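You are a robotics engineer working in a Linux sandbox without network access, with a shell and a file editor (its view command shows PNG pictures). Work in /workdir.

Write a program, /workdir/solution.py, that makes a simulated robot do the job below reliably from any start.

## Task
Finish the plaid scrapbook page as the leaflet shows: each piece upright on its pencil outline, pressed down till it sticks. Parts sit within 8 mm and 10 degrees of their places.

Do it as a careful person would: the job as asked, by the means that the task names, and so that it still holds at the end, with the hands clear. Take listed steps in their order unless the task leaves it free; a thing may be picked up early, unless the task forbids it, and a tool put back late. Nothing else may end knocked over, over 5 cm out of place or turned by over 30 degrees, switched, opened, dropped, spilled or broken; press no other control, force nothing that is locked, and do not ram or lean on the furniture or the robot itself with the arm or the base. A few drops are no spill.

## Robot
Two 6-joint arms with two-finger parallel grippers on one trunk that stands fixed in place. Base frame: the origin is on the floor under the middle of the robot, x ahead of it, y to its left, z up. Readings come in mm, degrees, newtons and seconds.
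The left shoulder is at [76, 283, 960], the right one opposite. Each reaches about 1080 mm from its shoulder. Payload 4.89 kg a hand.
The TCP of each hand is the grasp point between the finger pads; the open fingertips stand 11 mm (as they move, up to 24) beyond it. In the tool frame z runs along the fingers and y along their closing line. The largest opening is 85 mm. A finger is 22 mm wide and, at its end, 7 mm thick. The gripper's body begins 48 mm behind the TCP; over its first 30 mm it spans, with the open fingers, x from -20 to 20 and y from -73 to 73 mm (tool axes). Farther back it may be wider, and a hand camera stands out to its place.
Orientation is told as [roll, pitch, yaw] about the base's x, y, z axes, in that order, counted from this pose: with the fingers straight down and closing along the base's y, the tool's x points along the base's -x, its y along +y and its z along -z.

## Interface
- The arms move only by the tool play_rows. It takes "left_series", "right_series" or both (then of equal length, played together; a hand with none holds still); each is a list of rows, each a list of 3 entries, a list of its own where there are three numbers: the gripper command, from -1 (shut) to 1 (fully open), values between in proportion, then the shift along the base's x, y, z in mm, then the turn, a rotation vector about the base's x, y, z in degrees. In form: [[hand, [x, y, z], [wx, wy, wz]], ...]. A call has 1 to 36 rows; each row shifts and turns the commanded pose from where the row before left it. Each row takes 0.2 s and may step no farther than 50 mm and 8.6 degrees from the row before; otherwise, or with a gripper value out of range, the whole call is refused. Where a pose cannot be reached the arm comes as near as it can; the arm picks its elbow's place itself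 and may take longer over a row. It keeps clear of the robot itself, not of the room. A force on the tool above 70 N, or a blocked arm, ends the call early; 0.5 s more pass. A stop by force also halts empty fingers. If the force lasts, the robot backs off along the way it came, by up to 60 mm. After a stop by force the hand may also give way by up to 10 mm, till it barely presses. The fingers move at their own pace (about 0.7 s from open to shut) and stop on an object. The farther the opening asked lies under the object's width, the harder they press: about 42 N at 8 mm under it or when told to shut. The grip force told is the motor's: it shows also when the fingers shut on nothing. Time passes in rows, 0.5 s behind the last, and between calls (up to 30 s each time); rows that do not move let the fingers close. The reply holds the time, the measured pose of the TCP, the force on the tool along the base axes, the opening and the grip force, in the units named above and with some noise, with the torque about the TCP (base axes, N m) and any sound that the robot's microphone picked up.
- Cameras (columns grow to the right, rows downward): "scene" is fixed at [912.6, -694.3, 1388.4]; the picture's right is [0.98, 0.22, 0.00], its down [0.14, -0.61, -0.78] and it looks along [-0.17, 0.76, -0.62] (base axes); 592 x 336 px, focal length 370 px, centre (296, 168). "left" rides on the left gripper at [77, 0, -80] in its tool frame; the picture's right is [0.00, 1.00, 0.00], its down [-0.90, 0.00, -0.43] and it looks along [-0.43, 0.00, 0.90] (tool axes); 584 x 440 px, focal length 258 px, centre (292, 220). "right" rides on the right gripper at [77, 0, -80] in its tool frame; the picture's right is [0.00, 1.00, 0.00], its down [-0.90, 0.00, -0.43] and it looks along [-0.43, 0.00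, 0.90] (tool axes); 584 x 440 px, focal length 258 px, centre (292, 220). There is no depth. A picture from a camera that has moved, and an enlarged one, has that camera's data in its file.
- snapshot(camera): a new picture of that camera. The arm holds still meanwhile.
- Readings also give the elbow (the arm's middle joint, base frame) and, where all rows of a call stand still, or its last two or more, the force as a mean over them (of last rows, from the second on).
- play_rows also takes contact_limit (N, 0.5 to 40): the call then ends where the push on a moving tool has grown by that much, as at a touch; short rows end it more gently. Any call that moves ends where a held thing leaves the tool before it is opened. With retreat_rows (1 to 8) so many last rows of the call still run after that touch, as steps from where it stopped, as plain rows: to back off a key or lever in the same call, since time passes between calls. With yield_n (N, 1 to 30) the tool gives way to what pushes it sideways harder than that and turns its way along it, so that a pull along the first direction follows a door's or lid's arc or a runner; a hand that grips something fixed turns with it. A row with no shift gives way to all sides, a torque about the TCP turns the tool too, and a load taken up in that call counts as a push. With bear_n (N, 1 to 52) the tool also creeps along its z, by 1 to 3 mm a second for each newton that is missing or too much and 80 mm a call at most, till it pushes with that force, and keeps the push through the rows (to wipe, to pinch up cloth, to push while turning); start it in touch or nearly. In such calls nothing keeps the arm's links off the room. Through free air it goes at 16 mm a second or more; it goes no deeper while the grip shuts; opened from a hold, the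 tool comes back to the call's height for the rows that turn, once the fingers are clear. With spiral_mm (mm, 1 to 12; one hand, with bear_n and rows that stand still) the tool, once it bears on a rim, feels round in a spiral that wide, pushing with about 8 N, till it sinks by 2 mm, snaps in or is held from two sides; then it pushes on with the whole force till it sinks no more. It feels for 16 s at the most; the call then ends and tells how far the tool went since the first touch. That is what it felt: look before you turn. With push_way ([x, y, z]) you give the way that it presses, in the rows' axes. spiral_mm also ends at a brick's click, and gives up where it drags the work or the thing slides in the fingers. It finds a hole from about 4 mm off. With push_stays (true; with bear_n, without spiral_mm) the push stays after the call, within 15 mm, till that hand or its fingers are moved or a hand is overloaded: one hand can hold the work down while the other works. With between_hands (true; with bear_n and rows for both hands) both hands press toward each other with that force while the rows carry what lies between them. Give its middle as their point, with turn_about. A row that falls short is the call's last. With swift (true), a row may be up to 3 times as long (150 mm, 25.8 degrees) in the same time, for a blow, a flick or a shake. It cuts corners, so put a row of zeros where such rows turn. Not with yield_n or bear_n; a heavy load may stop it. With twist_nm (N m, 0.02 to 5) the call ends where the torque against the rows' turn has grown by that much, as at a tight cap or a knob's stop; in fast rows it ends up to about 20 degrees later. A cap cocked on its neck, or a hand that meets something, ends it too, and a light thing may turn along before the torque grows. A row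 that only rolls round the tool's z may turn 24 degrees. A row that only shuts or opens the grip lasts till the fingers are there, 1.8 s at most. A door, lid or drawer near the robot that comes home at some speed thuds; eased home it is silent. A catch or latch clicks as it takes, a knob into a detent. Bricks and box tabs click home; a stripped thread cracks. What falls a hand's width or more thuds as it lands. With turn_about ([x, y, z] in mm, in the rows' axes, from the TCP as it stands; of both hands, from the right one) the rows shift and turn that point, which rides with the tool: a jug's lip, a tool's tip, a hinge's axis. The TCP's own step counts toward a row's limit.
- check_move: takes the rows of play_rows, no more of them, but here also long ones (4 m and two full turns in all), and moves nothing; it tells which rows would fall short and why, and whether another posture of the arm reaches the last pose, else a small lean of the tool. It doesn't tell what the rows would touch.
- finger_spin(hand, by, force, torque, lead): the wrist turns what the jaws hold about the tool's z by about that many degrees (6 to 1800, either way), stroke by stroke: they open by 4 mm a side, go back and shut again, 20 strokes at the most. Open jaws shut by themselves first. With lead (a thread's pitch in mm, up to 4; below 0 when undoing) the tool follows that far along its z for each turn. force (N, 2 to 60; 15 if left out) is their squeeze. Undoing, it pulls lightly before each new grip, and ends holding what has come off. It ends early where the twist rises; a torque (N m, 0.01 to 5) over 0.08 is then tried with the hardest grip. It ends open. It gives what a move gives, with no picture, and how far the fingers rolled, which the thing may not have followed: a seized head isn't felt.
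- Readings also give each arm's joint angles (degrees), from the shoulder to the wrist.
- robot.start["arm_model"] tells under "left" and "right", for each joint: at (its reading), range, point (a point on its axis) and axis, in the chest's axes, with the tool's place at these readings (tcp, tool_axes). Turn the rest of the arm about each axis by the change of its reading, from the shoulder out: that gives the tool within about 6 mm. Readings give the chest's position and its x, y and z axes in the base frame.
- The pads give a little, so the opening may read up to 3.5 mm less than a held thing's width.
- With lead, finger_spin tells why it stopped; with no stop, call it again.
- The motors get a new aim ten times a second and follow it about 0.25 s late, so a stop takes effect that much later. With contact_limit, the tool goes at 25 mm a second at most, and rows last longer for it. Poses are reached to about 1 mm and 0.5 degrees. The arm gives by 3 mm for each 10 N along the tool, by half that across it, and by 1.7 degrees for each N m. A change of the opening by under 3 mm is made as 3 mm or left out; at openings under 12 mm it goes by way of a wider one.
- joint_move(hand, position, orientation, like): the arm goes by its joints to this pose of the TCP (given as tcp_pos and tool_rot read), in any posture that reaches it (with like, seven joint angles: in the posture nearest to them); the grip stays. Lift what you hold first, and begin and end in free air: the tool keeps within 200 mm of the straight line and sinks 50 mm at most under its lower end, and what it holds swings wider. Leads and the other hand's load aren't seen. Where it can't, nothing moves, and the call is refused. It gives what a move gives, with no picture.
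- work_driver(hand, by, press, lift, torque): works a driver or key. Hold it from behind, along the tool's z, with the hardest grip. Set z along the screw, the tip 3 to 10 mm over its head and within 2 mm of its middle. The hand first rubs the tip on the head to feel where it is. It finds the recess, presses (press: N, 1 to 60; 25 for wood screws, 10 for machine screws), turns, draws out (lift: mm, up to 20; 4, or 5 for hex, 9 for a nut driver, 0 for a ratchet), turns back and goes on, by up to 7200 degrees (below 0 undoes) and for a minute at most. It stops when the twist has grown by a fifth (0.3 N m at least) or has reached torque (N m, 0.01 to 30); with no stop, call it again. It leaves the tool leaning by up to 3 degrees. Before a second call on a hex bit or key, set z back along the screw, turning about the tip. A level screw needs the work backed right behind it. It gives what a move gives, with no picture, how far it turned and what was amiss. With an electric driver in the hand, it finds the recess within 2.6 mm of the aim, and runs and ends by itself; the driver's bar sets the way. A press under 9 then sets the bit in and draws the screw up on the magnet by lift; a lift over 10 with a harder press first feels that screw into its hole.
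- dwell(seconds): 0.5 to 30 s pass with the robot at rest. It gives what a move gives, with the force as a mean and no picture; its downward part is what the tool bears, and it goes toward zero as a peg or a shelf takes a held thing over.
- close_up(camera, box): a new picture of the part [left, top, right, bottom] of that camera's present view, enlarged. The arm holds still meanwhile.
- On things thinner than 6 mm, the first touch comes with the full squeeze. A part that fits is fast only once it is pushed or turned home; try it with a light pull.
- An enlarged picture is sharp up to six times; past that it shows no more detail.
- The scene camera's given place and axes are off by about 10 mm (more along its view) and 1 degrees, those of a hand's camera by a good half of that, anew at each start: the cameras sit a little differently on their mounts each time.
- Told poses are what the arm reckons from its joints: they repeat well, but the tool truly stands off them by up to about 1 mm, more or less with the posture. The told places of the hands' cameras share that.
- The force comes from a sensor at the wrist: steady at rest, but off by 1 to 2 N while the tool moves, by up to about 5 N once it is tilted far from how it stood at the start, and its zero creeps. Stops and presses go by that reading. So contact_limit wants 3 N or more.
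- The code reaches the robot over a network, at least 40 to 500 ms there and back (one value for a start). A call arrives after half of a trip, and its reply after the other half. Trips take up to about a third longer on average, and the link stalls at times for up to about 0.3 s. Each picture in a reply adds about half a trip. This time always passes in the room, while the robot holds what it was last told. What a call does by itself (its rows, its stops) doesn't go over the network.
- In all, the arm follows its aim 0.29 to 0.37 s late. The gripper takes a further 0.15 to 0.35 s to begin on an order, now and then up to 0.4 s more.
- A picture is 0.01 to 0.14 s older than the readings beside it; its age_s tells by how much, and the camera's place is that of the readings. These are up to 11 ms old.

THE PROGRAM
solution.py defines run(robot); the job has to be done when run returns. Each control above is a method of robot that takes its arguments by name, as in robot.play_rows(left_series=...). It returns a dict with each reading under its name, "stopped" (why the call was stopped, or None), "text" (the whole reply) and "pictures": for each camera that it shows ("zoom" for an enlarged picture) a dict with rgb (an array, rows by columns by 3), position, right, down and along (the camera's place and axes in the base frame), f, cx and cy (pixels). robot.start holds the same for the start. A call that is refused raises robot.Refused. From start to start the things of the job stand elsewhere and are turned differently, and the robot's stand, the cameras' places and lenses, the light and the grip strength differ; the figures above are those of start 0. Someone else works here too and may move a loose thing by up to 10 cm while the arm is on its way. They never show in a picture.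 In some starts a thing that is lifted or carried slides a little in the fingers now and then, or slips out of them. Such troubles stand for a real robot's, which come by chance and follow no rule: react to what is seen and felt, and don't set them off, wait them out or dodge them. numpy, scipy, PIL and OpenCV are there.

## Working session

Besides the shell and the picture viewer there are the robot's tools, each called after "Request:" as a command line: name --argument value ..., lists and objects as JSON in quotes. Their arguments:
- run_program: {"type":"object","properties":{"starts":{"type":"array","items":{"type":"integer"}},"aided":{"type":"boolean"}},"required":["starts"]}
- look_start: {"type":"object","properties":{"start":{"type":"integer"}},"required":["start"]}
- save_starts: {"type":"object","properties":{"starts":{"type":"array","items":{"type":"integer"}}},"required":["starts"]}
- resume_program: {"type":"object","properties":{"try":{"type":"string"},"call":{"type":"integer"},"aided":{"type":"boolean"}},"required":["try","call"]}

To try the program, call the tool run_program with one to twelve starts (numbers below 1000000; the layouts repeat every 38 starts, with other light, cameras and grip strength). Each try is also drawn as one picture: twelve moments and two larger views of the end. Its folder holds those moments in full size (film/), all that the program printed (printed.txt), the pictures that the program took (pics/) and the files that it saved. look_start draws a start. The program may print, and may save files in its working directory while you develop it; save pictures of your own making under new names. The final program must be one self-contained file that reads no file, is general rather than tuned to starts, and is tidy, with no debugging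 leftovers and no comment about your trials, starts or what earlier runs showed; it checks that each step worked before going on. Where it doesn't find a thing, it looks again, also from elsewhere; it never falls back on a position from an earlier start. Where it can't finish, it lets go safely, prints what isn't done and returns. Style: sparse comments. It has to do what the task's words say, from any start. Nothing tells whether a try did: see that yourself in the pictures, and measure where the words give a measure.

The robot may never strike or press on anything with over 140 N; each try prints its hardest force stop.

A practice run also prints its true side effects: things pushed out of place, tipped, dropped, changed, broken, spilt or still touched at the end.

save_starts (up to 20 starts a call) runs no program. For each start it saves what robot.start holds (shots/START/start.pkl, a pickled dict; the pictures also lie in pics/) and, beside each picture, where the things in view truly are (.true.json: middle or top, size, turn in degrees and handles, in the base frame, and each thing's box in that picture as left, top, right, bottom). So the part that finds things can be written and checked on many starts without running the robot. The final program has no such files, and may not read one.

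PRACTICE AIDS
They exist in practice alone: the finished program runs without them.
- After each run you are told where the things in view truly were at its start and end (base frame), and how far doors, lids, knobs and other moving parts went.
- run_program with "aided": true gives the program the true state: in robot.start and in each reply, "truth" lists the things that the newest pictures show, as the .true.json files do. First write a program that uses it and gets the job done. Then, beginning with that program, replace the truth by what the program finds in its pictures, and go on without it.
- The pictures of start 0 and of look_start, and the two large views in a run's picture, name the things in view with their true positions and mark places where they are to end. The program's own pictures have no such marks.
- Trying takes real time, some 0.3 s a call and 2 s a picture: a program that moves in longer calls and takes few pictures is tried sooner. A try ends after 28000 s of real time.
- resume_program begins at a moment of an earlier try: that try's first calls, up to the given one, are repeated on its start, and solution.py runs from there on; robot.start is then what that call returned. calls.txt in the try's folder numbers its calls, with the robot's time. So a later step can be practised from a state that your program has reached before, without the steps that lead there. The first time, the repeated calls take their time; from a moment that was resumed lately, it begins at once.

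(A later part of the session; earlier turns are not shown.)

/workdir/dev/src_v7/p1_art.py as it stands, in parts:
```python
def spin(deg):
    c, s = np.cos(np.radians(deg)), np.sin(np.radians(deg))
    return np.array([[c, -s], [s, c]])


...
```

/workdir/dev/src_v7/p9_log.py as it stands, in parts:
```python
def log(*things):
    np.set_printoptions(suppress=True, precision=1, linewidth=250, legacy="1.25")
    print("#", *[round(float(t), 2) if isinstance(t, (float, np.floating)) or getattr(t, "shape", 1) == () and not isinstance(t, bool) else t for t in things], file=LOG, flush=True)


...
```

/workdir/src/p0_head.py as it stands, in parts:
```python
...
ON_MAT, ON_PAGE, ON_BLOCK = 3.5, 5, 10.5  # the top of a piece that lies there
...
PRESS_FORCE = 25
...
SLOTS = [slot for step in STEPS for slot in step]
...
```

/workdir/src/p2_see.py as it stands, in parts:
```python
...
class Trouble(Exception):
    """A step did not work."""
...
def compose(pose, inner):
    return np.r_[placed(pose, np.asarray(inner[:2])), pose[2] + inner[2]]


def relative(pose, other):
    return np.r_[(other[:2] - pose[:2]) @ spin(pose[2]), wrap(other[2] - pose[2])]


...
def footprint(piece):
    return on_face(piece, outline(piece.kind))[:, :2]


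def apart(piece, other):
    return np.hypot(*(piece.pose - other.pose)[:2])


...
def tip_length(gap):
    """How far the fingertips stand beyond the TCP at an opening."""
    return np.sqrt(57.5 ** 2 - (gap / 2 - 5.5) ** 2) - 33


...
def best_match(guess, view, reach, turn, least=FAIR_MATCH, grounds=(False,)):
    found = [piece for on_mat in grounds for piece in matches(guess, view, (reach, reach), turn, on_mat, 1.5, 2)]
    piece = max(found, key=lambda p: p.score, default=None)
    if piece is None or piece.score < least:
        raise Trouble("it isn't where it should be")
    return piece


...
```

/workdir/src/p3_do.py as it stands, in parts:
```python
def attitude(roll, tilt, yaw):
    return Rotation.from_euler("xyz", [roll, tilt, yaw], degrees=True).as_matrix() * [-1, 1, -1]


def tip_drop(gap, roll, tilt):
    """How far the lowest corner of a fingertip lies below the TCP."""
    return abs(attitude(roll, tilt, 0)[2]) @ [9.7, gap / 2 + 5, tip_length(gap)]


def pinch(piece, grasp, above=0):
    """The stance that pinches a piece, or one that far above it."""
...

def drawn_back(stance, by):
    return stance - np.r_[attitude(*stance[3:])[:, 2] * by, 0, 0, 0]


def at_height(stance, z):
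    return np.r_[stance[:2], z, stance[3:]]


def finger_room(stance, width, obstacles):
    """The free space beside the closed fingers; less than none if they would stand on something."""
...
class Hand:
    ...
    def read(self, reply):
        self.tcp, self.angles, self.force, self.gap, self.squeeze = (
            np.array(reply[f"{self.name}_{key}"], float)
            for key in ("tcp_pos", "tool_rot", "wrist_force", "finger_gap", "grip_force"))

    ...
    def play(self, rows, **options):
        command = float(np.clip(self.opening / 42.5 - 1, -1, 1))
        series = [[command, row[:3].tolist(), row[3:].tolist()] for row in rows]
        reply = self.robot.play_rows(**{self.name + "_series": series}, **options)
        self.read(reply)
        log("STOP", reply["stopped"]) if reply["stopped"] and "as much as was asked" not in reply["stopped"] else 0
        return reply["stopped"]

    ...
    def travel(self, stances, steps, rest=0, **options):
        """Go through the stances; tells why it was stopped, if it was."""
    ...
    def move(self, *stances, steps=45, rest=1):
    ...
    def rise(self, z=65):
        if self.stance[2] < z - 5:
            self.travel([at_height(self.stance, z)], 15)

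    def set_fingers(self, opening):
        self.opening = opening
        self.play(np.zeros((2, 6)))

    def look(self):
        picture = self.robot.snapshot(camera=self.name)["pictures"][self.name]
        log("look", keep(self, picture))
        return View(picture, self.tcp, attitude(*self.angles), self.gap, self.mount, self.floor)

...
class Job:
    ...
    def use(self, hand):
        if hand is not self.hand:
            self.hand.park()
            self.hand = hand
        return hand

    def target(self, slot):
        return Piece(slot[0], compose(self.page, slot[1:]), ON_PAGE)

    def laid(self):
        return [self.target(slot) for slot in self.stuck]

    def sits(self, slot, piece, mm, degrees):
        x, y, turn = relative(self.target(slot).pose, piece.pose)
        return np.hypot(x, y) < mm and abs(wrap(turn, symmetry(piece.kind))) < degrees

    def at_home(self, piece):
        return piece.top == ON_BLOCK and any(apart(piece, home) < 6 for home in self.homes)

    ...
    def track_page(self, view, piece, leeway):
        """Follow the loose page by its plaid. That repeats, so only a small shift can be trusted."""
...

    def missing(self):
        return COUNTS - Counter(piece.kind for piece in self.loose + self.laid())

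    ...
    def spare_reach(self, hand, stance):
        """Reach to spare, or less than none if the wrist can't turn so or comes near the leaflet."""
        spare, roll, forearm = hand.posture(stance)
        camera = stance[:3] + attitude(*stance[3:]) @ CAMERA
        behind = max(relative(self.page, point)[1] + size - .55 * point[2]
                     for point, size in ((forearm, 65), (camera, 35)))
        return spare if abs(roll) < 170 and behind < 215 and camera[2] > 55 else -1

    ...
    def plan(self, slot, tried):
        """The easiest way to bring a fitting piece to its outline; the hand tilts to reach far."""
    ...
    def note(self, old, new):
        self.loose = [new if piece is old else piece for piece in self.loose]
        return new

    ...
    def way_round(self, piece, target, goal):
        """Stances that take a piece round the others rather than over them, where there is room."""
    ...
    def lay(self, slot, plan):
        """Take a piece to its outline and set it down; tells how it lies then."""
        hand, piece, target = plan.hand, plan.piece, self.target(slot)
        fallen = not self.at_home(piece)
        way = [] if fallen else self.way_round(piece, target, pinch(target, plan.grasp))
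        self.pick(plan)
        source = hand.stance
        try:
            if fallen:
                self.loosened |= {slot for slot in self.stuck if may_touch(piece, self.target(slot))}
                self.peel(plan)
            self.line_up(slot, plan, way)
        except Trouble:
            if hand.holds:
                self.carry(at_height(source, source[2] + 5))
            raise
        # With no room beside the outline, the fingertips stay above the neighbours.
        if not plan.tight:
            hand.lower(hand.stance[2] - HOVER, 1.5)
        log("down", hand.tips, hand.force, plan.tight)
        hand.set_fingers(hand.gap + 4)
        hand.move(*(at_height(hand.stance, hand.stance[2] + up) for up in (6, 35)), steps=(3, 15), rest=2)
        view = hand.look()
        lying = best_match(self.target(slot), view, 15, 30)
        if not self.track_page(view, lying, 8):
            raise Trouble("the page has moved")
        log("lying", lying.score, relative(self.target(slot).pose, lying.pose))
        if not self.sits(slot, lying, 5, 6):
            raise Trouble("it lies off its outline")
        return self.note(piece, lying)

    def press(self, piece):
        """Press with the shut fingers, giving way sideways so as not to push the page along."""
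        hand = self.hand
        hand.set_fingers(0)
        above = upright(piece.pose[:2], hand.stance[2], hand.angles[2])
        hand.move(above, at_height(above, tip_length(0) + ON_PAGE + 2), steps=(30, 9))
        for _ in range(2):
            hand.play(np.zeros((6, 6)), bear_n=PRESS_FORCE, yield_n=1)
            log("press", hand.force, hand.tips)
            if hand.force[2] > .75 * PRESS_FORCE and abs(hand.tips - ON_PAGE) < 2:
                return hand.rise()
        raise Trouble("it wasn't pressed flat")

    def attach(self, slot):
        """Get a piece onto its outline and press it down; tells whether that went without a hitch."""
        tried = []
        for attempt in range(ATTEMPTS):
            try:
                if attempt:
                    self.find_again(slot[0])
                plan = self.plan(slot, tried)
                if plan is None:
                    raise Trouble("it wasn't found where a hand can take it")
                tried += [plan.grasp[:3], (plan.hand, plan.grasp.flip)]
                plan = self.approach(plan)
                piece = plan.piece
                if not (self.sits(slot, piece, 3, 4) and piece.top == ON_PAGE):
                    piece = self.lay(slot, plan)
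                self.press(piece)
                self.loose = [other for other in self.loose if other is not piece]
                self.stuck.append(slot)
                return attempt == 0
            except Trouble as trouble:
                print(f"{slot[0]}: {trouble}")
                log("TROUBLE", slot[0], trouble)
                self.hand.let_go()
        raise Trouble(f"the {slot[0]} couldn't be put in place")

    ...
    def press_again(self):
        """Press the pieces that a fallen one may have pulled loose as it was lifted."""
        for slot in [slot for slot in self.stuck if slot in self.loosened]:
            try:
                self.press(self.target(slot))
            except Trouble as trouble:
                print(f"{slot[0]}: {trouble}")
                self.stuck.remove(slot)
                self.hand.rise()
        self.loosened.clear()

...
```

```bash
cd /workdir; cat src/p2_see.py
```

```text
# top: the height of the middle of its face; lean: a rotation vector about the base's x and y.
Piece = namedtuple("Piece", "kind pose top lean score", defaults=((0, 0), 1))
Grasp = namedtuple("Grasp", "x y closing width flip tilt depth askew")
Plan = namedtuple("Plan", "cost hand piece grasp opening tight")


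class Trouble(Exception):
    """A step did not work."""


def wrap(deg, period=360):
    return (deg + period / 2) % period - period / 2


def placed(pose, points):
    return points @ spin(pose[2]).T + pose[:2]


def compose(pose, inner):
    return np.r_[placed(pose, np.asarray(inner[:2])), pose[2] + inner[2]]


def relative(pose, other):
    return np.r_[(other[:2] - pose[:2]) @ spin(pose[2]), wrap(other[2] - pose[2])]


def grid(half_x, half_y, res):
    x, y = (np.arange(-(h // res), h // res + 1) * res for h in (half_x, half_y))
    return np.stack(np.meshgrid(x, y), -1)


def outline(kind):
    return ART[kind][0][1]


def symmetry(kind):
    return 60 if kind == "disc" else 360


def frame(piece):
    return Rotation.from_rotvec([*piece.lean, 0], degrees=True) * Rotation.from_euler("z", piece.pose[2], degrees=True)


def on_face(piece, points):
    """Where points of a piece's face are in space."""
    return points @ frame(piece).as_matrix()[:, :2].T + [*piece.pose[:2], piece.top]


def footprint(piece):
    return on_face(piece, outline(piece.kind))[:, :2]


def apart(piece, other):
    return np.hypot(*(piece.pose - other.pose)[:2])


def may_touch(piece, other):
    return apart(piece, other) < outline(piece.kind).max() + outline(other.kind).max()


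def block_under(piece):
    return placed(piece.pose, .45 * box(*outline(piece.kind).min(0), *outline(piece.kind).max(0)))


def rim(polygon):
    return np.vstack([np.linspace(a, b, int(np.linalg.norm(b - a)) + 1, endpoint=False)
                      for a, b in zip(polygon, np.roll(polygon, -1, 0))])


def clearance(points, polygon):
    polygon = np.float32(polygon)
    return min((-cv2.pointPolygonTest(polygon, (float(x), float(y)), True) for x, y in points), default=np.inf)


def blurred(image, sigma):
    return cv2.GaussianBlur(image, (0, 0), sigma)


def colours(rgb):
    """Two hues and a brightness on a log scale, so that light and colour cast only add to them."""
    return np.log(np.float32(rgb) + BLACK) @ MIX.T


def exposed_like(model, values, weights):
    """Colours made as bright as the seen ones, and washed out where that saturates a camera."""
    gain = np.average((values - model) @ UNMIX[2], weights=weights + 1e-6)
    return np.minimum(model @ UNMIX.T + gain, np.log(255 + BLACK)) @ MIX.T


def tip_length(gap):
    """How far the fingertips stand beyond the TCP at an opening."""
    return np.sqrt(57.5 ** 2 - (gap / 2 - 5.5) ** 2) - 33


class View:
    """A hand camera's picture, with the camera's place corrected by the error of its mount."""

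    def __init__(self, picture, tcp, tool, gap, mount, floor):
        self.picture = picture
        self.centre = np.array([picture["cx"], picture["cy"]]) - .5
        self.aim(mount, floor)
        self.layers = {"colour": colours(picture["rgb"])}
        self.free = np.float32(self.past_fingers(tcp - [0, 0, floor], tool, gap))

    def aim(self, mount, floor):
        axes = np.array([self.picture[k] for k in ("right", "down", "along")]).T
        self.position = self.picture["position"] + axes @ mount[:3] - [0, 0, floor]
        self.axes = axes @ Rotation.from_rotvec(mount[3:], degrees=True).as_matrix()

    def rays(self, pixels):
        flat = (pixels - self.centre) / self.picture["f"]
        return np.concatenate([flat, np.ones_like(flat[..., :1])], -1) @ self.axes.T

    def past_fingers(self, tcp, tool, gap):
        rows, columns = self.picture["rgb"].shape[:2]
        dx, dy, dz = np.moveaxis(self.rays(np.indices((columns, rows)).T) @ tool, -1, 0)
        x, y, z = (self.position - tcp) @ tool
        inward, tip = np.maximum(-dx, 1e-6), tip_length(gap)
        enters = z + dz * (x - 13) / inward
        leaves = np.minimum((x + 12) / inward, (tip - z) / dz)
        return (enters > tip + 2) | (abs(y + leaves * dy) < gap / 2) & (enters > -25)

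    def pixels(self, xy, z):
        seen = (xy - self.position[:2]) @ self.axes[:2] + (z - self.position[2]) * self.axes[2]
        return self.centre + self.picture["f"] * seen[..., :2] / np.maximum(seen[..., 2:], 1)

    def ground(self, pixels):
        rays = self.rays(pixels)
        return self.position[:2] - rays[..., :2] * self.position[2] / rays[..., 2:]

    def hide(self, polygon, z):
        shape = np.int32(self.pixels(polygon, z))
        cv2.fillPoly(self.free, [shape], 0)
        cv2.polylines(self.free, [shape], True, 0, int(self.scale(8)) + 1)

    def scale(self, mm):
        return mm * self.picture["f"] / self.position[2]

    def layer(self, name):
        """The colours, or as "detail" what is left of them without the soft shadows."""
        if name not in self.layers:
            colour, free, size = self.layers["colour"], self.free[..., None], self.scale(7)
            light = blurred(colour * free, size) / (blurred(self.free, size)[..., None] + 1e-3)
            self.layers[name] = blurred((colour - light) * free, self.scale(.6))
        return self.layers[name]

    def sample(self, xy, z=0, layer="colour", smooth=0):
        where = np.float32(self.pixels(xy, z))
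        image = blurred(self.layer(layer), self.scale(smooth)) if smooth else self.layer(layer)
        values = cv2.remap(image, where, None, cv2.INTER_LINEAR)
        return values, cv2.remap(self.free, where, None, cv2.INTER_LINEAR) > .99


class Pattern:
    """How a flat thing looks: values and their weights on a grid in its own frame."""

    def __init__(self, values, weights, res, layer="colour"):
        self.values, self.weights, self.res, self.layer = values, weights, res, layer
        self.middle = (np.array(values.shape[1::-1]) - 1) / 2
        self.points = grid(*(self.middle + .5) * res, res)
        x, y = self.points.reshape(-1, 2).T
        self.terms = np.array([[0 * x, 0 * x, np.ones_like(x), x, y]] * 3)

    def turned(self, angle, res):
        corners = self.points[[0, -1], 0] @ spin(angle).T
        where = np.float32(grid(*abs(corners).max(0), res) @ spin(angle) / self.res + self.middle)
        soft = blurred(self.values, .4 * res / self.res)
        return (cv2.remap(soft, where, None, cv2.INTER_LINEAR, borderMode=cv2.BORDER_REPLICATE),
                cv2.remap(self.weights, where, None, cv2.INTER_NEAREST))

    def candidates(self, view, around, reach, angles, z, res, count):
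        """The best distinct poses, from a coarse search within reach of a place."""
        points = grid(*np.add(reach, np.hypot(*self.middle) * self.res + res), res)
        image, seen = view.sample(placed(around, points), z, self.layer, .35 * res)
        if not seen.any():
            return []
        image[~seen] = np.median(image[seen], 0)
        image += np.random.default_rng(0).normal(0, .02, image.shape)
        peaks = []
        for angle in angles:
            values, weights = self.turned(angle, res)
            scores = np.nan_to_num(cv2.matchTemplate(image, values, cv2.TM_CCOEFF_NORMED, mask=weights))
            inner = points[len(values) // 2:, values.shape[1] // 2:]
            for row, column in np.argwhere((scores == cv2.dilate(scores, np.ones((7, 7)))) & (scores > .2)):
                peaks.append((scores[row, column], *inner[row, column], angle))
        found = []
        for _, *pose in sorted(peaks, reverse=True):
            if len(found) < count and all((abs(relative(np.array(pose), f)) > (10, 10, 35)).any() for f in found):
                found.append(np.array(pose))
        return [compose(around, pose) for pose in found]

    def score(self, view, piece):
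        """Correlation with a view, leaving out any even slope of the light."""
        points = on_face(piece, self.points)
        values, seen = view.sample(points[..., :2], points[..., 2:], self.layer)
        weights = (self.weights * seen[..., None]).reshape(-1, 3)
        if weights[:, 0].sum() < min(.65 * self.weights[..., 0].sum(), 2000 / self.res ** 2):
            return 0
        values, model, products = values.reshape(-1, 3), self.values.reshape(-1, 3), 0
        if self.layer == "colour":
            model = exposed_like(model, values, weights[:, 2])
        self.terms[:, 0], self.terms[:, 1] = values.T, model.T
        for channel in range(3):
            sums = (self.terms[channel] * weights[:, channel]) @ self.terms[channel].T
            products += sums[:2, :2] - sums[:2, 2:] @ np.linalg.solve(sums[2:, 2:] + 1e-6 * np.eye(3), sums[2:, :2])
        return products[0, 1] / np.sqrt(products[0, 0] * products[1, 1] + 1e-9)

    def fit(self, views, guess, in_space=False):
        """The best match near a guess; in space, its height and lean are fitted too."""
        start = np.r_[guess.pose, guess.top, guess.lean]
        steps = np.diag([1.5, 1.5, 2, 2, 8, 8][:6 if in_space else 3])

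        def piece(q):
            q = np.r_[q, start[len(q):]]
            return guess._replace(pose=q[:3], top=q[3], lean=q[4:])

        first = start[:len(steps)]
        options = {"initial_simplex": np.vstack([first, first + steps]), "xatol": .1, "fatol": 1e-3, "maxfev": 600}
        best = minimize(lambda q: -np.mean([self.score(view, piece(q)) for view in views]), first,
                        method="Nelder-Mead", options=options)
        return piece(best.x)._replace(score=-best.fun)


@lru_cache(maxsize=None)
def drawing(kind, on_mat, res):
    """A piece's pattern. The brightness around it is only known on the mat."""
    points = grid(*outline(kind).max(0) + 3 + res, res)
    fine = 5
    canvas = np.full((len(points) * fine, points.shape[1] * fine, 3), GREY, np.uint8)
    for colour, *polygons in ART[kind]:
        for polygon in polygons:
            corners = ((polygon - points[0, 0]) / res * fine + fine // 2) * 16
            cv2.fillPoly(canvas, [np.int32(corners)], colour, shift=4)
    inside = np.array([[-clearance([p], outline(kind)) for p in row] for row in points])
    canvas[cv2.resize(inside, canvas.shape[1::-1]) < 0] = GREY
    image = cv2.resize(blurred(canvas, .3 * fine), points.shape[1::-1], interpolation=cv2.INTER_AREA)
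    weights = np.stack([inside > -3, inside > -3, inside > (-3 if on_mat else res)], -1)
    return Pattern(colours(image), np.float32(weights), res)


def spot_page(view, heights=range(-120, 121, 15)):
    """A bright square with a dark border, at any turn and table height: its pose and height."""
    below = np.r_[view.position[:2], 0]
    points, square = grid(600, 600, 4), grid(232, 232, 4)
    templates = []
    for angle in range(-87, 1, 3):
        bright = np.float32(abs(square @ spin(angle)).max(-1) < HALF_PAGE)
        templates.append((angle, blurred(bright, .6) - blurred(bright, 2)))
    best = (-np.inf,)
    for z in heights:
        image, seen = view.sample(placed(below, points), z, "detail", 1.5)
        for angle, template in templates:
            scores = cv2.matchTemplate(np.clip(image[..., 2], -.1, .1) * seen, template, cv2.TM_CCORR)
            _, score, _, (column, row) = cv2.minMaxLoc(scores)
            best = max(best, (score, *points[row + len(square) // 2, column + len(square) // 2], angle, z))
    return compose(below, best[1:4]), best[4]


def page_edges(view, page, reach):
    """Pixels on the page's edges, with the outward direction of each in the page's frame."""
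    across, along = np.arange(-reach - 4, reach + 4, .25), np.linspace(-14, 14, 15)
    pixels, normals = [], []
    for side, middle in product(range(0, 360, 90), np.linspace(-132, 132, 9)):
        edge = compose(page, [0, 0, side])
        values, seen = view.sample(placed(edge, np.stack(np.meshgrid(across + HALF_PAGE, along + middle), -1)))
        profile = np.median(values[..., 2], 0)
        fall = -gaussian_filter1d(profile, 3, order=1)
        i = 16 + np.argmax(fall[16:-16])
        if seen.all() and profile[i - 12] - profile[i + 12] > .12 and fall[i] > max(fall[i - 1], fall[i + 1]):
            shift = (fall[i - 1] - fall[i + 1]) / (fall[i - 1] - 2 * fall[i] + fall[i + 1]) / 8
            pixels.append(view.pixels(placed(edge, np.array([HALF_PAGE + across[i] + shift, middle])), 0))
            normals.append(spin(side)[:, 0])
    return np.reshape(pixels, (-1, 2)), np.reshape(normals, (-1, 2))


def fit_page(views, page, floor, mount, spreads, reaches):
    """Adjust page pose, page height and camera mount to the page's edges in the views.

    The spreads tell how far the height, the mount's shift and its turn may be off.
    """
    start = np.r_[page, floor, mount, 0]
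    prior = np.r_[0, 0, 0, .3 / np.repeat(spreads, (1, 3, 3)), .3]

    def misses(q):
        out = []
        for view, (pixels, normals) in zip(views, edges):
            view.aim(q[4:10], q[3])
            inside = (view.ground(pixels) - q[:2]) @ spin(q[2])
            out.append((inside * normals).sum(1) - HALF_PAGE - q[10] / view.scale(1))
        return np.concatenate(out)

    q = start
    for reach in reaches:
        for view in views:
            view.aim(q[4:10], q[3])
        edges = [page_edges(view, q[:3], reach) for view in views]
        q = least_squares(lambda q: np.r_[misses(q), (q - start) * prior], q, loss="cauchy", f_scale=.6).x
    good = np.vstack([normals for _, normals in edges])[abs(misses(q)) < 1.2]
    if len(good) < 10 * len(views) or abs(good).sum(0).min() < 3:
        raise Trouble("the page's edges are not where they seemed to be")
    return q[:3], q[3], q[4:10]


def page_pattern(views, page, res):
    points = grid(HALF_PAGE + 6, HALF_PAGE + 6, res)
    total, weight = 0, 1e-6
    for view in views:
        values, seen = view.sample(placed(page, points), 0, "detail", .3 * res)
        total, weight = total + values * seen[..., None], weight + seen[..., None]
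    return Pattern(np.float32(total / weight), np.float32(np.repeat(weight > .5, 3, -1)), res, "detail")


def upright_page(views, page):
    """The page's pose, turned so that the leaflet's layout falls on the pencil lines."""
    pencil = np.vstack([placed(np.array(place), rim(outline(kind) * .94)) for step in STEPS for kind, *place in step])
    darkness = []
    for turn in range(0, 360, 90):
        samples = [view.sample(placed(compose(page, [0, 0, turn]), pencil)[None], 0, "detail") for view in views]
        darkness.append(-np.concatenate([values[seen][:, 2] for values, seen in samples]).mean())
    second, best = np.sort(darkness)[-2:]
    if best < max(2 * second, .01):
        raise Trouble("the pencil outlines don't show")
    return compose(page, [0, 0, 90 * np.argmax(darkness)])


def matches(guess, view, reach, turn, on_mat, res, count):
    """Places in a view that look like a piece, within a reach and a turn of a guess."""
    pattern, period = drawing(guess.kind, on_mat, 1), symmetry(guess.kind)
    step = min(15, 500 / outline(guess.kind).max())
    turn = min(turn, period / 2)
    angles = np.linspace(-turn, turn, 2 * int(np.ceil(turn / step)) + 1)
    found = [pattern.fit([view], guess._replace(pose=pose))
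             for pose in pattern.candidates(view, guess.pose, reach, angles, guess.top, res, count)]
    for piece in found:
        piece.pose[2] = guess.pose[2] + wrap(piece.pose[2] - guess.pose[2], period)
    return found


def best_match(guess, view, reach, turn, least=FAIR_MATCH, grounds=(False,)):
    found = [piece for on_mat in grounds for piece in matches(guess, view, (reach, reach), turn, on_mat, 1.5, 2)]
    piece = max(found, key=lambda p: p.score, default=None)
    if piece is None or piece.score < least:
        raise Trouble("it isn't where it should be")
    return piece


def piece_in_space(guess, views):
    """A piece's place, height and lean from views on different sides of it."""
    sights, places = [], []
    for view in views:
        seen = best_match(guess, view, 25, 30, WEAK_MATCH, (True, False))
        slant = (view.position[:2] - seen.pose[:2]) / (view.position[2] - guess.top)
        sights.append(np.c_[np.eye(2), -slant])
        places.append(seen.pose[:2])
    x, y, rise = np.linalg.lstsq(np.vstack(sights), np.concatenate(places), rcond=None)[0]
    piece = seen._replace(pose=np.array([x, y, seen.pose[2]]), top=guess.top + rise)
    for _ in range(2):
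        piece = drawing(guess.kind, False, 1).fit(views, piece, in_space=True)
    return piece
```

```bash
cd /workdir; cat dev/e17.py; cat src/p8_drop.py; sed -n 1,40p src/p1_art.py
```

```text
def run(robot):
    np.set_printoptions(suppress=True, precision=1, linewidth=200)
    job = Job(robot)
    hand = job.hand = job.right
    hand.floor = 747.24
    hand.mount = np.array([-2.955, -.19, .398, -.454, -.038, .561])
    job.page = np.r_[np.array([972, -180]) - spin(-45) @ [299.3, 107.9], -45]

    def find():
        view = job.over_page(0, -20, 320, 90, 15)
        job.page = fit_page([view], job.page, hand.floor, hand.mount, (.01, .01, .01), (12, 5, 3))[0]
        return view

    view = find()
    # slot, point of its edge, direction of the nudge
    for index, edge, way in (4, (22, -25.5), 90), (5, (22, 68), -90), (9, (-20, -57), 90), (14, (12, -98), -90), (15, (101, -115), 0), (3, (93, -44), 180):
        slot, page = SLOTS[index], job.page.copy()
        before = relative(job.page, best_match(job.target(slot), view, 10, 15).pose)
        hand.opening = 0
        along = spin(way)[:, 0]
        yaw = page[2] + way + 90
        yaw = hand.heading(page[:2]) + wrap(yaw - hand.heading(page[:2]), 180)
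        start, end = (upright(placed(page, np.array(edge) + along * d), tip_length(0) + 1.8, yaw) for d in (-11, -1))
        hand.move(at_height(start, 70), at_height(start, 40), steps=(45, 10))
        hand.travel([start], 2, contact_limit=3)
        hand.travel([end], 1.5, rest=2)
        force = hand.force
        hand.travel([start], 4)
        hand.rise()
        view = find()
        after = relative(job.page, best_match(job.target(slot), view, 10, 15).pose)
        print(slot[0], "force", force, "page moved", relative(page, job.page), "piece moved on page", after - before)
    hand.park()


_rng = None
_line_up, _play, _look = Job.line_up, Hand.play, Hand.look
DROP = {"armed": False, "done": set(), "p": .6}


def line_up_dropping(self, slot, plan, way):
    global _rng
    if _rng is None:
        _rng = np.random.default_rng(int(self.left.robot.start["pictures"]["scene"]["rgb"].sum()) % 100000)
    if slot not in DROP["done"]:
        DROP["done"].add(slot)
        DROP["armed"] = _rng.random() < DROP["p"]
    DROP["job"] = self
    return _line_up(self, slot, plan, way)


def play_dropping(self, rows, **options):
    if not DROP["armed"]:
        return _play(self, rows, **options)
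    DROP["armed"] = False
    k = int(_rng.integers(3, len(rows) - 4))
    shut, wide = (float(np.clip(o / 42.5 - 1, -1, 1)) for o in (self.opening, self.gap + 6))
    series = [[shut if i < k else wide, list(map(float, r[:3])), list(map(float, r[3:]))] for i, r in enumerate(rows[:k + 2])]
    self.opening = self.gap + 6
    self.read(self.robot.play_rows(**{self.name + "_series": series + [[wide, [0, 0, 0], [0, 0, 0]]] * 2}))
    log("INJECTED", k, len(rows))
    DROP["tell"] = True
    return "dropped"


def look_telling(self):
    reply = self.robot.snapshot(camera=self.name)
    picture = reply["pictures"][self.name]
    log("look", keep(self, picture))
    if "truth" in reply:
        import pickle
        pickle.dump(reply["truth"], open(f"truth_{len(KEPT)}.pkl", "wb")) if DROP.pop("tell", 0) else 0
    return View(picture, self.tcp, attitude(*self.angles), self.gap, self.mount, self.floor)


Job.line_up, Hand.play, Hand.look = line_up_dropping, play_dropping, look_telling
def spin(deg):
    c, s = np.cos(np.radians(deg)), np.sin(np.radians(deg))
    return np.array([[c, -s], [s, c]])


def poly(*numbers):
    return np.reshape(numbers, (-1, 2)).astype(float)


def mirrored(*numbers):
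    half = poly(*numbers)
    return np.vstack([half, half[::-1] * [-1, 1]])


def box(x0, y0, x1, y1):
    return poly(x0, y0, x1, y0, x1, y1, x0, y1)


def circle(x, y, r):
    return np.array([spin(a)[:, 0] * r + [x, y] for a in range(0, 360, 10)])


def stroke(x0, y0, x1, y1, width):
    side = np.array([y0 - y1, x1 - x0]) * width / 2 / np.hypot(x1 - x0, y1 - y0)
    return poly(x0, y0, x1, y1, x1, y1, x0, y0) + np.outer([1, 1, -1, -1], side)


def snowflake(y, size):
    spoke = stroke(0, 0, 0, 1, .23), stroke(0, .42, .29, .7, .21), stroke(0, .42, -.29, .7, .21)
    return [p @ spin(a) * size + [0, y] for a in range(0, 360, 60) for p in spoke]


def script(base, width, *stems):
    return [stroke(x, base, x + .2 * h, base + h, width) for x, h in poly(*stems)]


RED, GREEN, WHITE, LIME = (186, 50, 52), (50, 115, 60), (228, 223, 208), (138, 188, 70)
BLUE, KRAFT, CREAM, DARK = (70, 103, 142), (218, 172, 100), (228, 215, 180), (45, 40, 36)
FIR, FLOOR, GOLD, RUST, GREY = (48, 66, 34), (58, 38, 27), (135, 98, 46), (135, 68, 42), (118, 110, 98)
TILE = mirrored(10.5, 19, 13.3, 17.8, 14.5, 15, 14.5, -15, 13.3, -17.8, 10.5, -19)
```

```bash
cd /workdir; cp -r src dev/src_v8; python3 - <<'EOF'
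import re
p='src/p3_do.py'
s=open(p).read()
s=s.replace('''def drawn_back(stance, by):''','''def corner_at(xy, z, roll, tilt, yaw):
    """The stance that brings the lowest corner of the shut fingertips to a place."""
    tool = attitude(roll, tilt, yaw)
    return np.r_[np.r_[xy, z] + tool @ (np.sign(tool[2]) * [9.7, 5, tip_length(0)]), roll, tilt, yaw]


def drawn_back(stance, by):''')
a=s.index('    def press(self, piece):')
b=s.index('    def attach(self, slot):')
s=s[:a]+'''    def bear_on(self, piece):
        """Press with a corner of the shut fingers, to which a piece can't cling as to their flat ends.

        The hand gives way sideways so as not to push the page along.
        """
        hand = self.hand
        hand.set_fingers(0)
        stances = [corner_at(piece.pose[:2], ON_PAGE + 2, *lean, hand.angles[2]) for lean in product((-9, 9), (-7, 7))]
        stance = max(stances, key=lambda stance: self.spare_reach(hand, stance))
        hand.move(at_height(stance, hand.stance[2]), stance, steps=(30, 9))
        for _ in range(2):
            hand.play(np.zeros((6, 6)), bear_n=PRESS_FORCE, yield_n=1, push_way=[0, 0, -1])
            log("press", hand.force, hand.tips, hand.angles, self.spare_reach(hand, stance))
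            if hand.force[2] > .75 * PRESS_FORCE and -3 < hand.tips - ON_PAGE < 1:
                return hand.travel([at_height(hand.stance, 90)], 13, rest=1)
        raise Trouble("it wasn't pressed flat")

    def press(self, slot, piece):
        """Press a piece down until a look shows that it has stayed as it lay."""
        for _ in range(4):
            place = (piece.kind, *relative(self.page, piece.pose))
            self.bear_on(piece)
            view = self.hand.look()
            try:
                piece = best_match(piece, view, 12, 20)
            except Trouble:
                print(f"{piece.kind}: it didn't stay on the page")
                continue
            self.confirm(slot, piece, view, 6.5, 8)
            log("stayed", piece.kind, piece.score, relative(self.target(place).pose, piece.pose))
            if self.sits(place, piece, 2, 3):
                return
        raise Trouble("it doesn't stick")

'''+s[b:]
s=s.replace('''        if not self.track_page(view, lying, 8):
            raise Trouble("the page has moved")
        log("lying", lying.score, relative(self.target(slot).pose, lying.pose))
        if not self.sits(slot, lying, 5, 6):
            raise Trouble("it lies off its outline")
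        return self.note(piece, lying)
''','''        self.confirm(slot, lying, view, 5, 6)
        log("lying", lying.score, relative(self.target(slot).pose, lying.pose))
        return self.note(piece, lying)
''')
s=s.replace('''    def missing(self):''','''    def confirm(self, slot, piece, view, mm, degrees):
        if not self.track_page(view, piece, 8):
            raise Trouble("the page has moved")
        if not self.sits(slot, piece, mm, degrees):
            raise Trouble("it lies off its outline")

    def missing(self):''')
s=s.replace("                self.press(piece)\n","                self.press(slot, piece)\n")
s=s.replace("self.press(self.target(slot))","self.press(slot, self.target(slot))")
s=s.replace('''        fallen = not self.at_home(piece)
        way = [] if fallen else self.way_round(piece, target, pinch(target, plan.grasp))
''','''        way = self.way_round(piece, target, pinch(target, plan.grasp))
''')
s=s.replace("            if fallen:\n","            if not self.at_home(piece):\n")
open(p,'w').write(s)
EOF
cat > src/p7_audit.py <<'EOF'


def audit(job):
    results = []
    for slot in SLOTS:
        if slot not in job.stuck:
            continue
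        piece = job.target(slot)
        own = [(footprint(piece), ON_PAGE)]
        others = [(footprint(o), ON_PAGE) for o in job.laid() if 1 < apart(o, piece) < 130]
        options = []
        for way, side in product(range(0, 360, 90), (0, 8, -8, 16, -16)):
            along, across = spin(job.page[2] + way).T
            for turn, tilt in product((90, -90, 0, 180), (0, 12, 24)):
                yaw = job.page[2] + way + turn

                def stance(d):
                    tool = attitude(0, tilt, yaw)
                    xy = piece.pose[:2] + across * side - along * d - tool[:2, 2] * tip_length(0)
                    return np.r_[xy, tip_drop(0, 0, tilt) + 1.8, 0, tilt, yaw]

                reach = [(min(job.spare_reach(h, stance(30)), job.spare_reach(h, at_height(stance(0), 90)), job.spare_reach(h, at_height(stance(45), 70))), h) for h in job.hands]
                reach = [(r, h) for r, h in reach if r > 12 and h.side * piece.pose[1] > -130]
                if not reach:
                    continue
                d = 90
                while d > 0 and finger_room(stance(d), 0, own) > 0:
                    d -= max(.5, finger_room(stance(d), 0, own) - .5)
                if d <= 0:
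                    continue
                room = min(finger_room(stance(d + e), 0, others) for e in (3, -4.5))
                if room > 1:
                    for r, h in reach:
                        options.append((abs(side) + tilt + 15 * (turn % 180 == 0) + 30 * (h is not job.hand) + 5 * max(0, 4 - room), len(options), h, stance(d + 3), stance(d - 4.5 + (turn % 180 == 0)), at_height(stance(0), 90)))
            if options and min(options)[0] < 5:
                break
        if not options:
            results.append(f"{slot[0]}:noway")
            continue
        _, _, hand, start, end, above = min(options)
        try:
            job.use(hand).rise(90)
            hand.opening = 0
            hand.move(above, rest=2)
            view = hand.look()
            a = best_match(job.target(slot), view, 10, 15)
            if not job.track_page(view, a, 8):
                raise Trouble("page")
            page, a = job.page.copy(), relative(job.page, a.pose)
            hand.travel([at_height(start, 60), at_height(start, start[2] + 10), start, start, end, end, start, at_height(start, 50), above], [40, 15, 5, 5, 3, 3, 9, 15, 40], rest=1)
            view = hand.look()
            b = best_match(job.target(slot), view, 10, 25)
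            if not job.track_page(view, b, 8):
                raise Trouble("page")
            slid = relative(a, relative(job.page, b.pose))
            under = np.hypot(*(compose(job.page, a) - compose(page, a))[:2])
            log("audit", slot[0], "page", under, "slid", slid)
            tag = "LOOSE" if np.hypot(*slid[:2]) > .8 or abs(slid[2]) > 2.5 else "untouched" if under < .6 else None
            if tag:
                results.append(f"{slot[0]}:{tag} page {under:.1f} slid {slid.round(1)}")
        except Trouble as trouble:
            results.append(f"{slot[0]}:{trouble}")
    print("AUDIT", results or "all stuck")


_make_page = Job.make_page


def make_page_audited(self):
    _make_page(self)
    audit(self)


Job.make_page = make_page_audited
EOF
cat > dev/build.sh <<'EOF'
#!/bin/bash
cd /workdir
base="src/p0_head.py src/p1_art.py src/p2_see.py src/p3_do.py"
if [ "$1" = final ]; then cat $base | grep -v '^ *log(' > solution.py
elif [ "$1" = drop ]; then cat $base src/p9_log.py src/p8_drop.py > solution.py
elif [ "$1" = audit ]; then cat $base src/p9_log.py src/p7_audit.py > solution.py
elif [ "$1" = dropaudit ]; then cat $base src/p9_log.py src/p8_drop.py src/p7_audit.py > solution.py
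else cat $base src/p9_log.py > solution.py; fi
python3 -m py_compile solution.py && wc -l solution.py
EOF
dev/build.sh audit; diff dev/src_v8/p3_do.py src/p3_do.py | head -120
```

```text
1273 solution.py
37a38,43
> def corner_at(xy, z, roll, tilt, yaw):
>     """The stance that brings the lowest corner of the shut fingertips to a place."""
>     tool = attitude(roll, tilt, yaw)
>     return np.r_[np.r_[xy, z] + tool @ (np.sign(tool[2]) * [9.7, 5, tip_length(0)]), roll, tilt, yaw]
> 
> 
301a308,313
>     def confirm(self, slot, piece, view, mm, degrees):
>         if not self.track_page(view, piece, 8):
>             raise Trouble("the page has moved")
>         if not self.sits(slot, piece, mm, degrees):
>             raise Trouble("it lies off its outline")
> 
511,512c523
<         fallen = not self.at_home(piece)
<         way = [] if fallen else self.way_round(piece, target, pinch(target, plan.grasp))
---
>         way = self.way_round(piece, target, pinch(target, plan.grasp))
516c527
<             if fallen:
---
>             if not self.at_home(piece):
532,533c543
<         if not self.track_page(view, lying, 8):
<             raise Trouble("the page has moved")
---
>         self.confirm(slot, lying, view, 5, 6)
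535,536d544
<         if not self.sits(slot, lying, 5, 6):
<             raise Trouble("it lies off its outline")
539,540c547,551
<     def press(self, piece):
<         """Press with the shut fingers, giving way sideways so as not to push the page along."""
---
>     def bear_on(self, piece):
>         """Press with a corner of the shut fingers, to which a piece can't cling as to their flat ends.
> 
>         The hand gives way sideways so as not to push the page along.
>         """
543,544c554,556
<         above = upright(piece.pose[:2], hand.stance[2], hand.angles[2])
<         hand.move(above, at_height(above, tip_length(0) + ON_PAGE + 2), steps=(30, 9))
---
>         stances = [corner_at(piece.pose[:2], ON_PAGE + 2, *lean, hand.angles[2]) for lean in product((-9, 9), (-7, 7))]
>         stance = max(stances, key=lambda stance: self.spare_reach(hand, stance))
>         hand.move(at_height(stance, hand.stance[2]), stance, steps=(30, 9))
546,549c558,561
<             hand.play(np.zeros((6, 6)), bear_n=PRESS_FORCE, yield_n=1)
<             log("press", hand.force, hand.tips)
<             if hand.force[2] > .75 * PRESS_FORCE and abs(hand.tips - ON_PAGE) < 2:
<                 return hand.rise()
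---
>             hand.play(np.zeros((6, 6)), bear_n=PRESS_FORCE, yield_n=1, push_way=[0, 0, -1])
>             log("press", hand.force, hand.tips, hand.angles, self.spare_reach(hand, stance))
>             if hand.force[2] > .75 * PRESS_FORCE and -3 < hand.tips - ON_PAGE < 1:
>                 return hand.travel([at_height(hand.stance, 90)], 13, rest=1)
551a564,580
>     def press(self, slot, piece):
>         """Press a piece down until a look shows that it has stayed as it lay."""
>         for _ in range(4):
>             place = (piece.kind, *relative(self.page, piece.pose))
>             self.bear_on(piece)
>             view = self.hand.look()
>             try:
>                 piece = best_match(piece, view, 12, 20)
>             except Trouble:
>                 print(f"{piece.kind}: it didn't stay on the page")
>                 continue
>             self.confirm(slot, piece, view, 6.5, 8)
>             log("stayed", piece.kind, piece.score, relative(self.target(place).pose, piece.pose))
>             if self.sits(place, piece, 2, 3):
>                 return
>         raise Trouble("it doesn't stick")
> 
567c596
<                 self.press(piece)
---
>                 self.press(slot, piece)
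595c624
<                 self.press(self.target(slot))
---
>                 self.press(slot, self.target(slot))
```

Request:
run_program --starts '[507,504,509]'

```text
start 507: the program ran to its end; ended at 972 s after 459 calls; force stops 0; side effects: none; picture: runs/069_start507/film.png
truly, at the start (base frame, mm): chipboard bauble middle [566.0, 219.0, 755.0], turned -45.0 degrees; striped ornament middle [492.0, 145.0, 755.0], turned -45.0 degrees; chipboard bell middle [417.0, 71.0, 755.0], turned -45.0 degrees; chipboard bow middle [611.0, 166.0, 755.0], turned -45.0 degrees; chipboard bow middle [541.0, 95.0, 755.0], turned -45.0 degrees; chipboard bow middle [470.0, 25.0, 755.0], turned -45.0 degrees; matted snapshot middle [474.0, 269.0, 755.0], turned -45.0 degrees; matted snapshot middle [371.0, 166.0, 755.0], turned -45.0 degrees; title banner middle [972.0, -180.0, 755.0], turned -45.0 degrees; letter j tile middle [933.0, -269.0, 755.0], turned -45.0 degrees; letter u tile middle [841.0, -177.0, 755.0], turned -45.0 degrees; letter l tile middle [979.0, -315.0, 755.0], turned -45.0 degrees; letter y tile middle [887.0, -223.0, 755.0], turned -45.0 degrees; date tag middle [788.0, -272.0, 755.0], turned -45.0 degrees; snowflake disc middle [856.0, -339.0, 755.0], turned -45.0 degrees; snowflake disc middle [904.0, -387.0, 755.0], turned -45.0 degrees
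truly, at the end (base frame, mm): chipboard bauble middle [726.0, -73.0, 750.0], turned -45.0 degrees; striped ornament middle [716.0, -153.0, 751.0], turned -45.0 degrees; chipboard bell middle [791.0, -146.0, 750.0], turned -46.0 degrees; chipboard bow middle [760.0, -37.0, 751.0], turned -45.0 degrees; chipboard bow middle [753.0, -116.0, 750.0], turned -45.0 degrees; chipboard bow middle [825.0, -112.0, 751.0], turned -45.0 degrees; matted snapshot middle [686.0, 79.0, 750.0], turned -40.0 degrees; matted snapshot middle [731.0, 24.0, 750.0], turned -49.0 degrees; title banner middle [655.0, -4.0, 750.0], turned -45.0 degrees; letter j tile middle [585.0, 2.0, 750.0], turned -45.0 degrees; letter u tile middle [611.0, -23.0, 750.0], turned -46.0 degrees; letter l tile middle [637.0, -50.0, 750.0], turned -45.0 degrees; letter y tile middle [663.0, -77.0, 750.0], turned -45.0 degrees; date tag middle [567.0, -77.0, 750.0], turned -42.0 degrees; snowflake disc middle [631.0, -153.0, 750.0], turned -45.0 degrees; snowflake disc middle [706.0, -228.0, 750.0], turned -45.0 degrees
banner: it didn't stay on the page
banner: it didn't stay on the page
banner: it didn't stay on the page
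banner: it didn't stay on the page
banner: it doesn't stick
letter L: it didn't stay on the page
letter L: it didn't stay on the page
letter L: it didn't stay on the page
letter L: it didn't stay on the page
letter L: it doesn't stick
AUDIT ['bow:LOOSE page 5.4 slid [ 4.4 -4.3 -0.2]', 'bow:untouched page 0.1 slid [ 0.  -0.2  0.1]']
All pieces are pressed down on their outlines.

start 504: the program ran to its end; ended at 1076 s after 543 calls; force stops 0; side effects: none; picture: runs/069_start504/film.png
truly, at the start (base frame, mm): chipboard bauble middle [601.0, 254.0, 755.0], turned -45.0 degrees; striped ornament middle [527.0, 180.0, 755.0], turned -45.0 degrees; chipboard bell middle [453.0, 106.0, 755.0], turned -45.0 degrees; chipboard bow middle [647.0, 201.0, 755.0], turned -45.0 degrees; chipboard bow middle [576.0, 131.0, 755.0], turned -45.0 degrees; chipboard bow middle [505.0, 60.0, 755.0], turned -45.0 degrees; matted snapshot middle [509.0, 304.0, 755.0], turned -45.0 degrees; matted snapshot middle [407.0, 202.0, 755.0], turned -45.0 degrees; title banner middle [1008.0, -145.0, 755.0], turned -45.0 degrees; letter j tile middle [969.0, -233.0, 755.0], turned -45.0 degrees; letter u tile middle [877.0, -141.0, 755.0], turned -45.0 degrees; letter l tile middle [1015.0, -279.0, 755.0], turned -45.0 degrees; letter y tile middle [923.0, -187.0, 755.0], turned -45.0 degrees; date tag middle [824.0, -237.0, 755.0], turned -45.0 degrees; snowflake disc middle [891.0, -304.0, 755.0], turned -45.0 degrees; snowflake disc middle [939.0, -352.0, 755.0], turned -45.0 degrees
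truly, at the end (base frame, mm): chipboard bauble middle [759.0, -30.0, 750.0], turned -44.0 degrees; striped ornament middle [751.0, -110.0, 750.0], turned -44.0 degrees; chipboard bell middle [827.0, -101.0, 751.0], turned -44.0 degrees; chipboard bow middle [794.0, 6.0, 750.0], turned -44.0 degrees; chipboard bow middle [787.0, -73.0, 750.0], turned -44.0 degrees; chipboard bow middle [859.0, -66.0, 750.0], turned -44.0 degrees; matted snapshot middle [716.0, 121.0, 751.0], turned -39.0 degrees; matted snapshot middle [761.0, 67.0, 750.0], turned -48.0 degrees; title banner middle [687.0, 39.0, 750.0], turned -44.0 degrees; letter j tile middle [617.0, 42.0, 750.0], turned -45.0 degrees; letter u tile middle [644.0, 16.0, 750.0], turned -43.0 degrees; letter l tile middle [671.0, -8.0, 750.0], turned -44.0 degrees; letter y tile middle [697.0, -34.0, 750.0], turned -43.0 degrees; date tag middle [602.0, -37.0, 750.0], turned -41.0 degrees; snowflake disc middle [666.0, -112.0, 750.0], turned -44.0 degrees; snowflake disc middle [743.0, -186.0, 751.0], turned -44.0 degrees
striped ornament: it slipped out of the fingers
striped ornament: it didn't stay on the page
striped ornament: it didn't stay on the page
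striped ornament: it didn't stay on the page
striped ornament: it didn't stay on the page
striped ornament: it doesn't stick
banner: it didn't stay on the page
banner: it didn't stay on the page
banner: it didn't stay on the page
banner: it didn't stay on the page
banner: it doesn't stick
letter L: it slipped out of the fingers
letter J: it didn't stay on the page
letter J: it didn't stay on the page
letter J: it didn't stay on the page
letter J: it didn't stay on the page
letter J: it doesn't stick
AUDIT ["bow:it isn't where it should be"]
All pieces are pressed down on their outlines.

start 509: the program ran to its end; ended at 949 s after 460 calls; force stops 0; side effects: none; picture: runs/069_start509/film.png
truly, at the start (base frame, mm): chipboard bauble middle [566.0, 219.0, 755.0], turned -45.0 degrees; striped ornament middle [492.0, 145.0, 755.0], turned -45.0 degrees; chipboard bell middle [417.0, 71.0, 755.0], turned -45.0 degrees; chipboard bow middle [611.0, 166.0, 755.0], turned -45.0 degrees; chipboard bow middle [541.0, 95.0, 755.0], turned -45.0 degrees; chipboard bow middle [470.0, 25.0, 755.0], turned -45.0 degrees; matted snapshot middle [474.0, 269.0, 755.0], turned -45.0 degrees; matted snapshot middle [371.0, 166.0, 755.0], turned -45.0 degrees; title banner middle [972.0, -180.0, 755.0], turned -45.0 degrees; letter j tile middle [933.0, -269.0, 755.0], turned -45.0 degrees; letter u tile middle [841.0, -177.0, 755.0], turned -45.0 degrees; letter l tile middle [979.0, -315.0, 755.0], turned -45.0 degrees; letter y tile middle [887.0, -223.0, 755.0], turned -45.0 degrees; date tag middle [788.0, -272.0, 755.0], turned -45.0 degrees; snowflake disc middle [856.0, -339.0, 755.0], turned -45.0 degrees; snowflake disc middle [904.0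, -388.0, 755.0], turned -45.0 degrees
truly, at the end (base frame, mm): chipboard bauble middle [723.0, -62.0, 750.0], turned -45.0 degrees; striped ornament middle [714.0, -141.0, 750.0], turned -45.0 degrees; chipboard bell middle [788.0, -133.0, 750.0], turned -45.0 degrees; chipboard bow middle [759.0, -26.0, 750.0], turned -45.0 degrees; chipboard bow middle [750.0, -104.0, 750.0], turned -46.0 degrees; chipboard bow middle [822.0, -100.0, 750.0], turned -45.0 degrees; matted snapshot middle [684.0, 90.0, 750.0], turned -40.0 degrees; matted snapshot middle [728.0, 34.0, 750.0], turned -49.0 degrees; title banner middle [653.0, 9.0, 750.0], turned -45.0 degrees; letter j tile middle [582.0, 14.0, 750.0], turned -45.0 degrees; letter u tile middle [608.0, -12.0, 750.0], turned -45.0 degrees; letter l tile middle [634.0, -38.0, 750.0], turned -45.0 degrees; letter y tile middle [660.0, -64.0, 750.0], turned -45.0 degrees; date tag middle [565.0, -65.0, 750.0], turned -42.0 degrees; snowflake disc middle [629.0, -141.0, 751.0], turned -45.0 degrees; snowflake disc middle [703.0, -216.0, 750.0], turned -46.0 degrees
banner: it didn't stay on the page
banner: it didn't stay on the page
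banner: it didn't stay on the page
banner: it didn't stay on the page
banner: it doesn't stick
letter L: it didn't stay on the page
letter L: it didn't stay on the page
letter L: it didn't stay on the page
letter L: it didn't stay on the page
letter L: it doesn't stick
AUDIT all stuck
All pieces are pressed down on their outlines.
```

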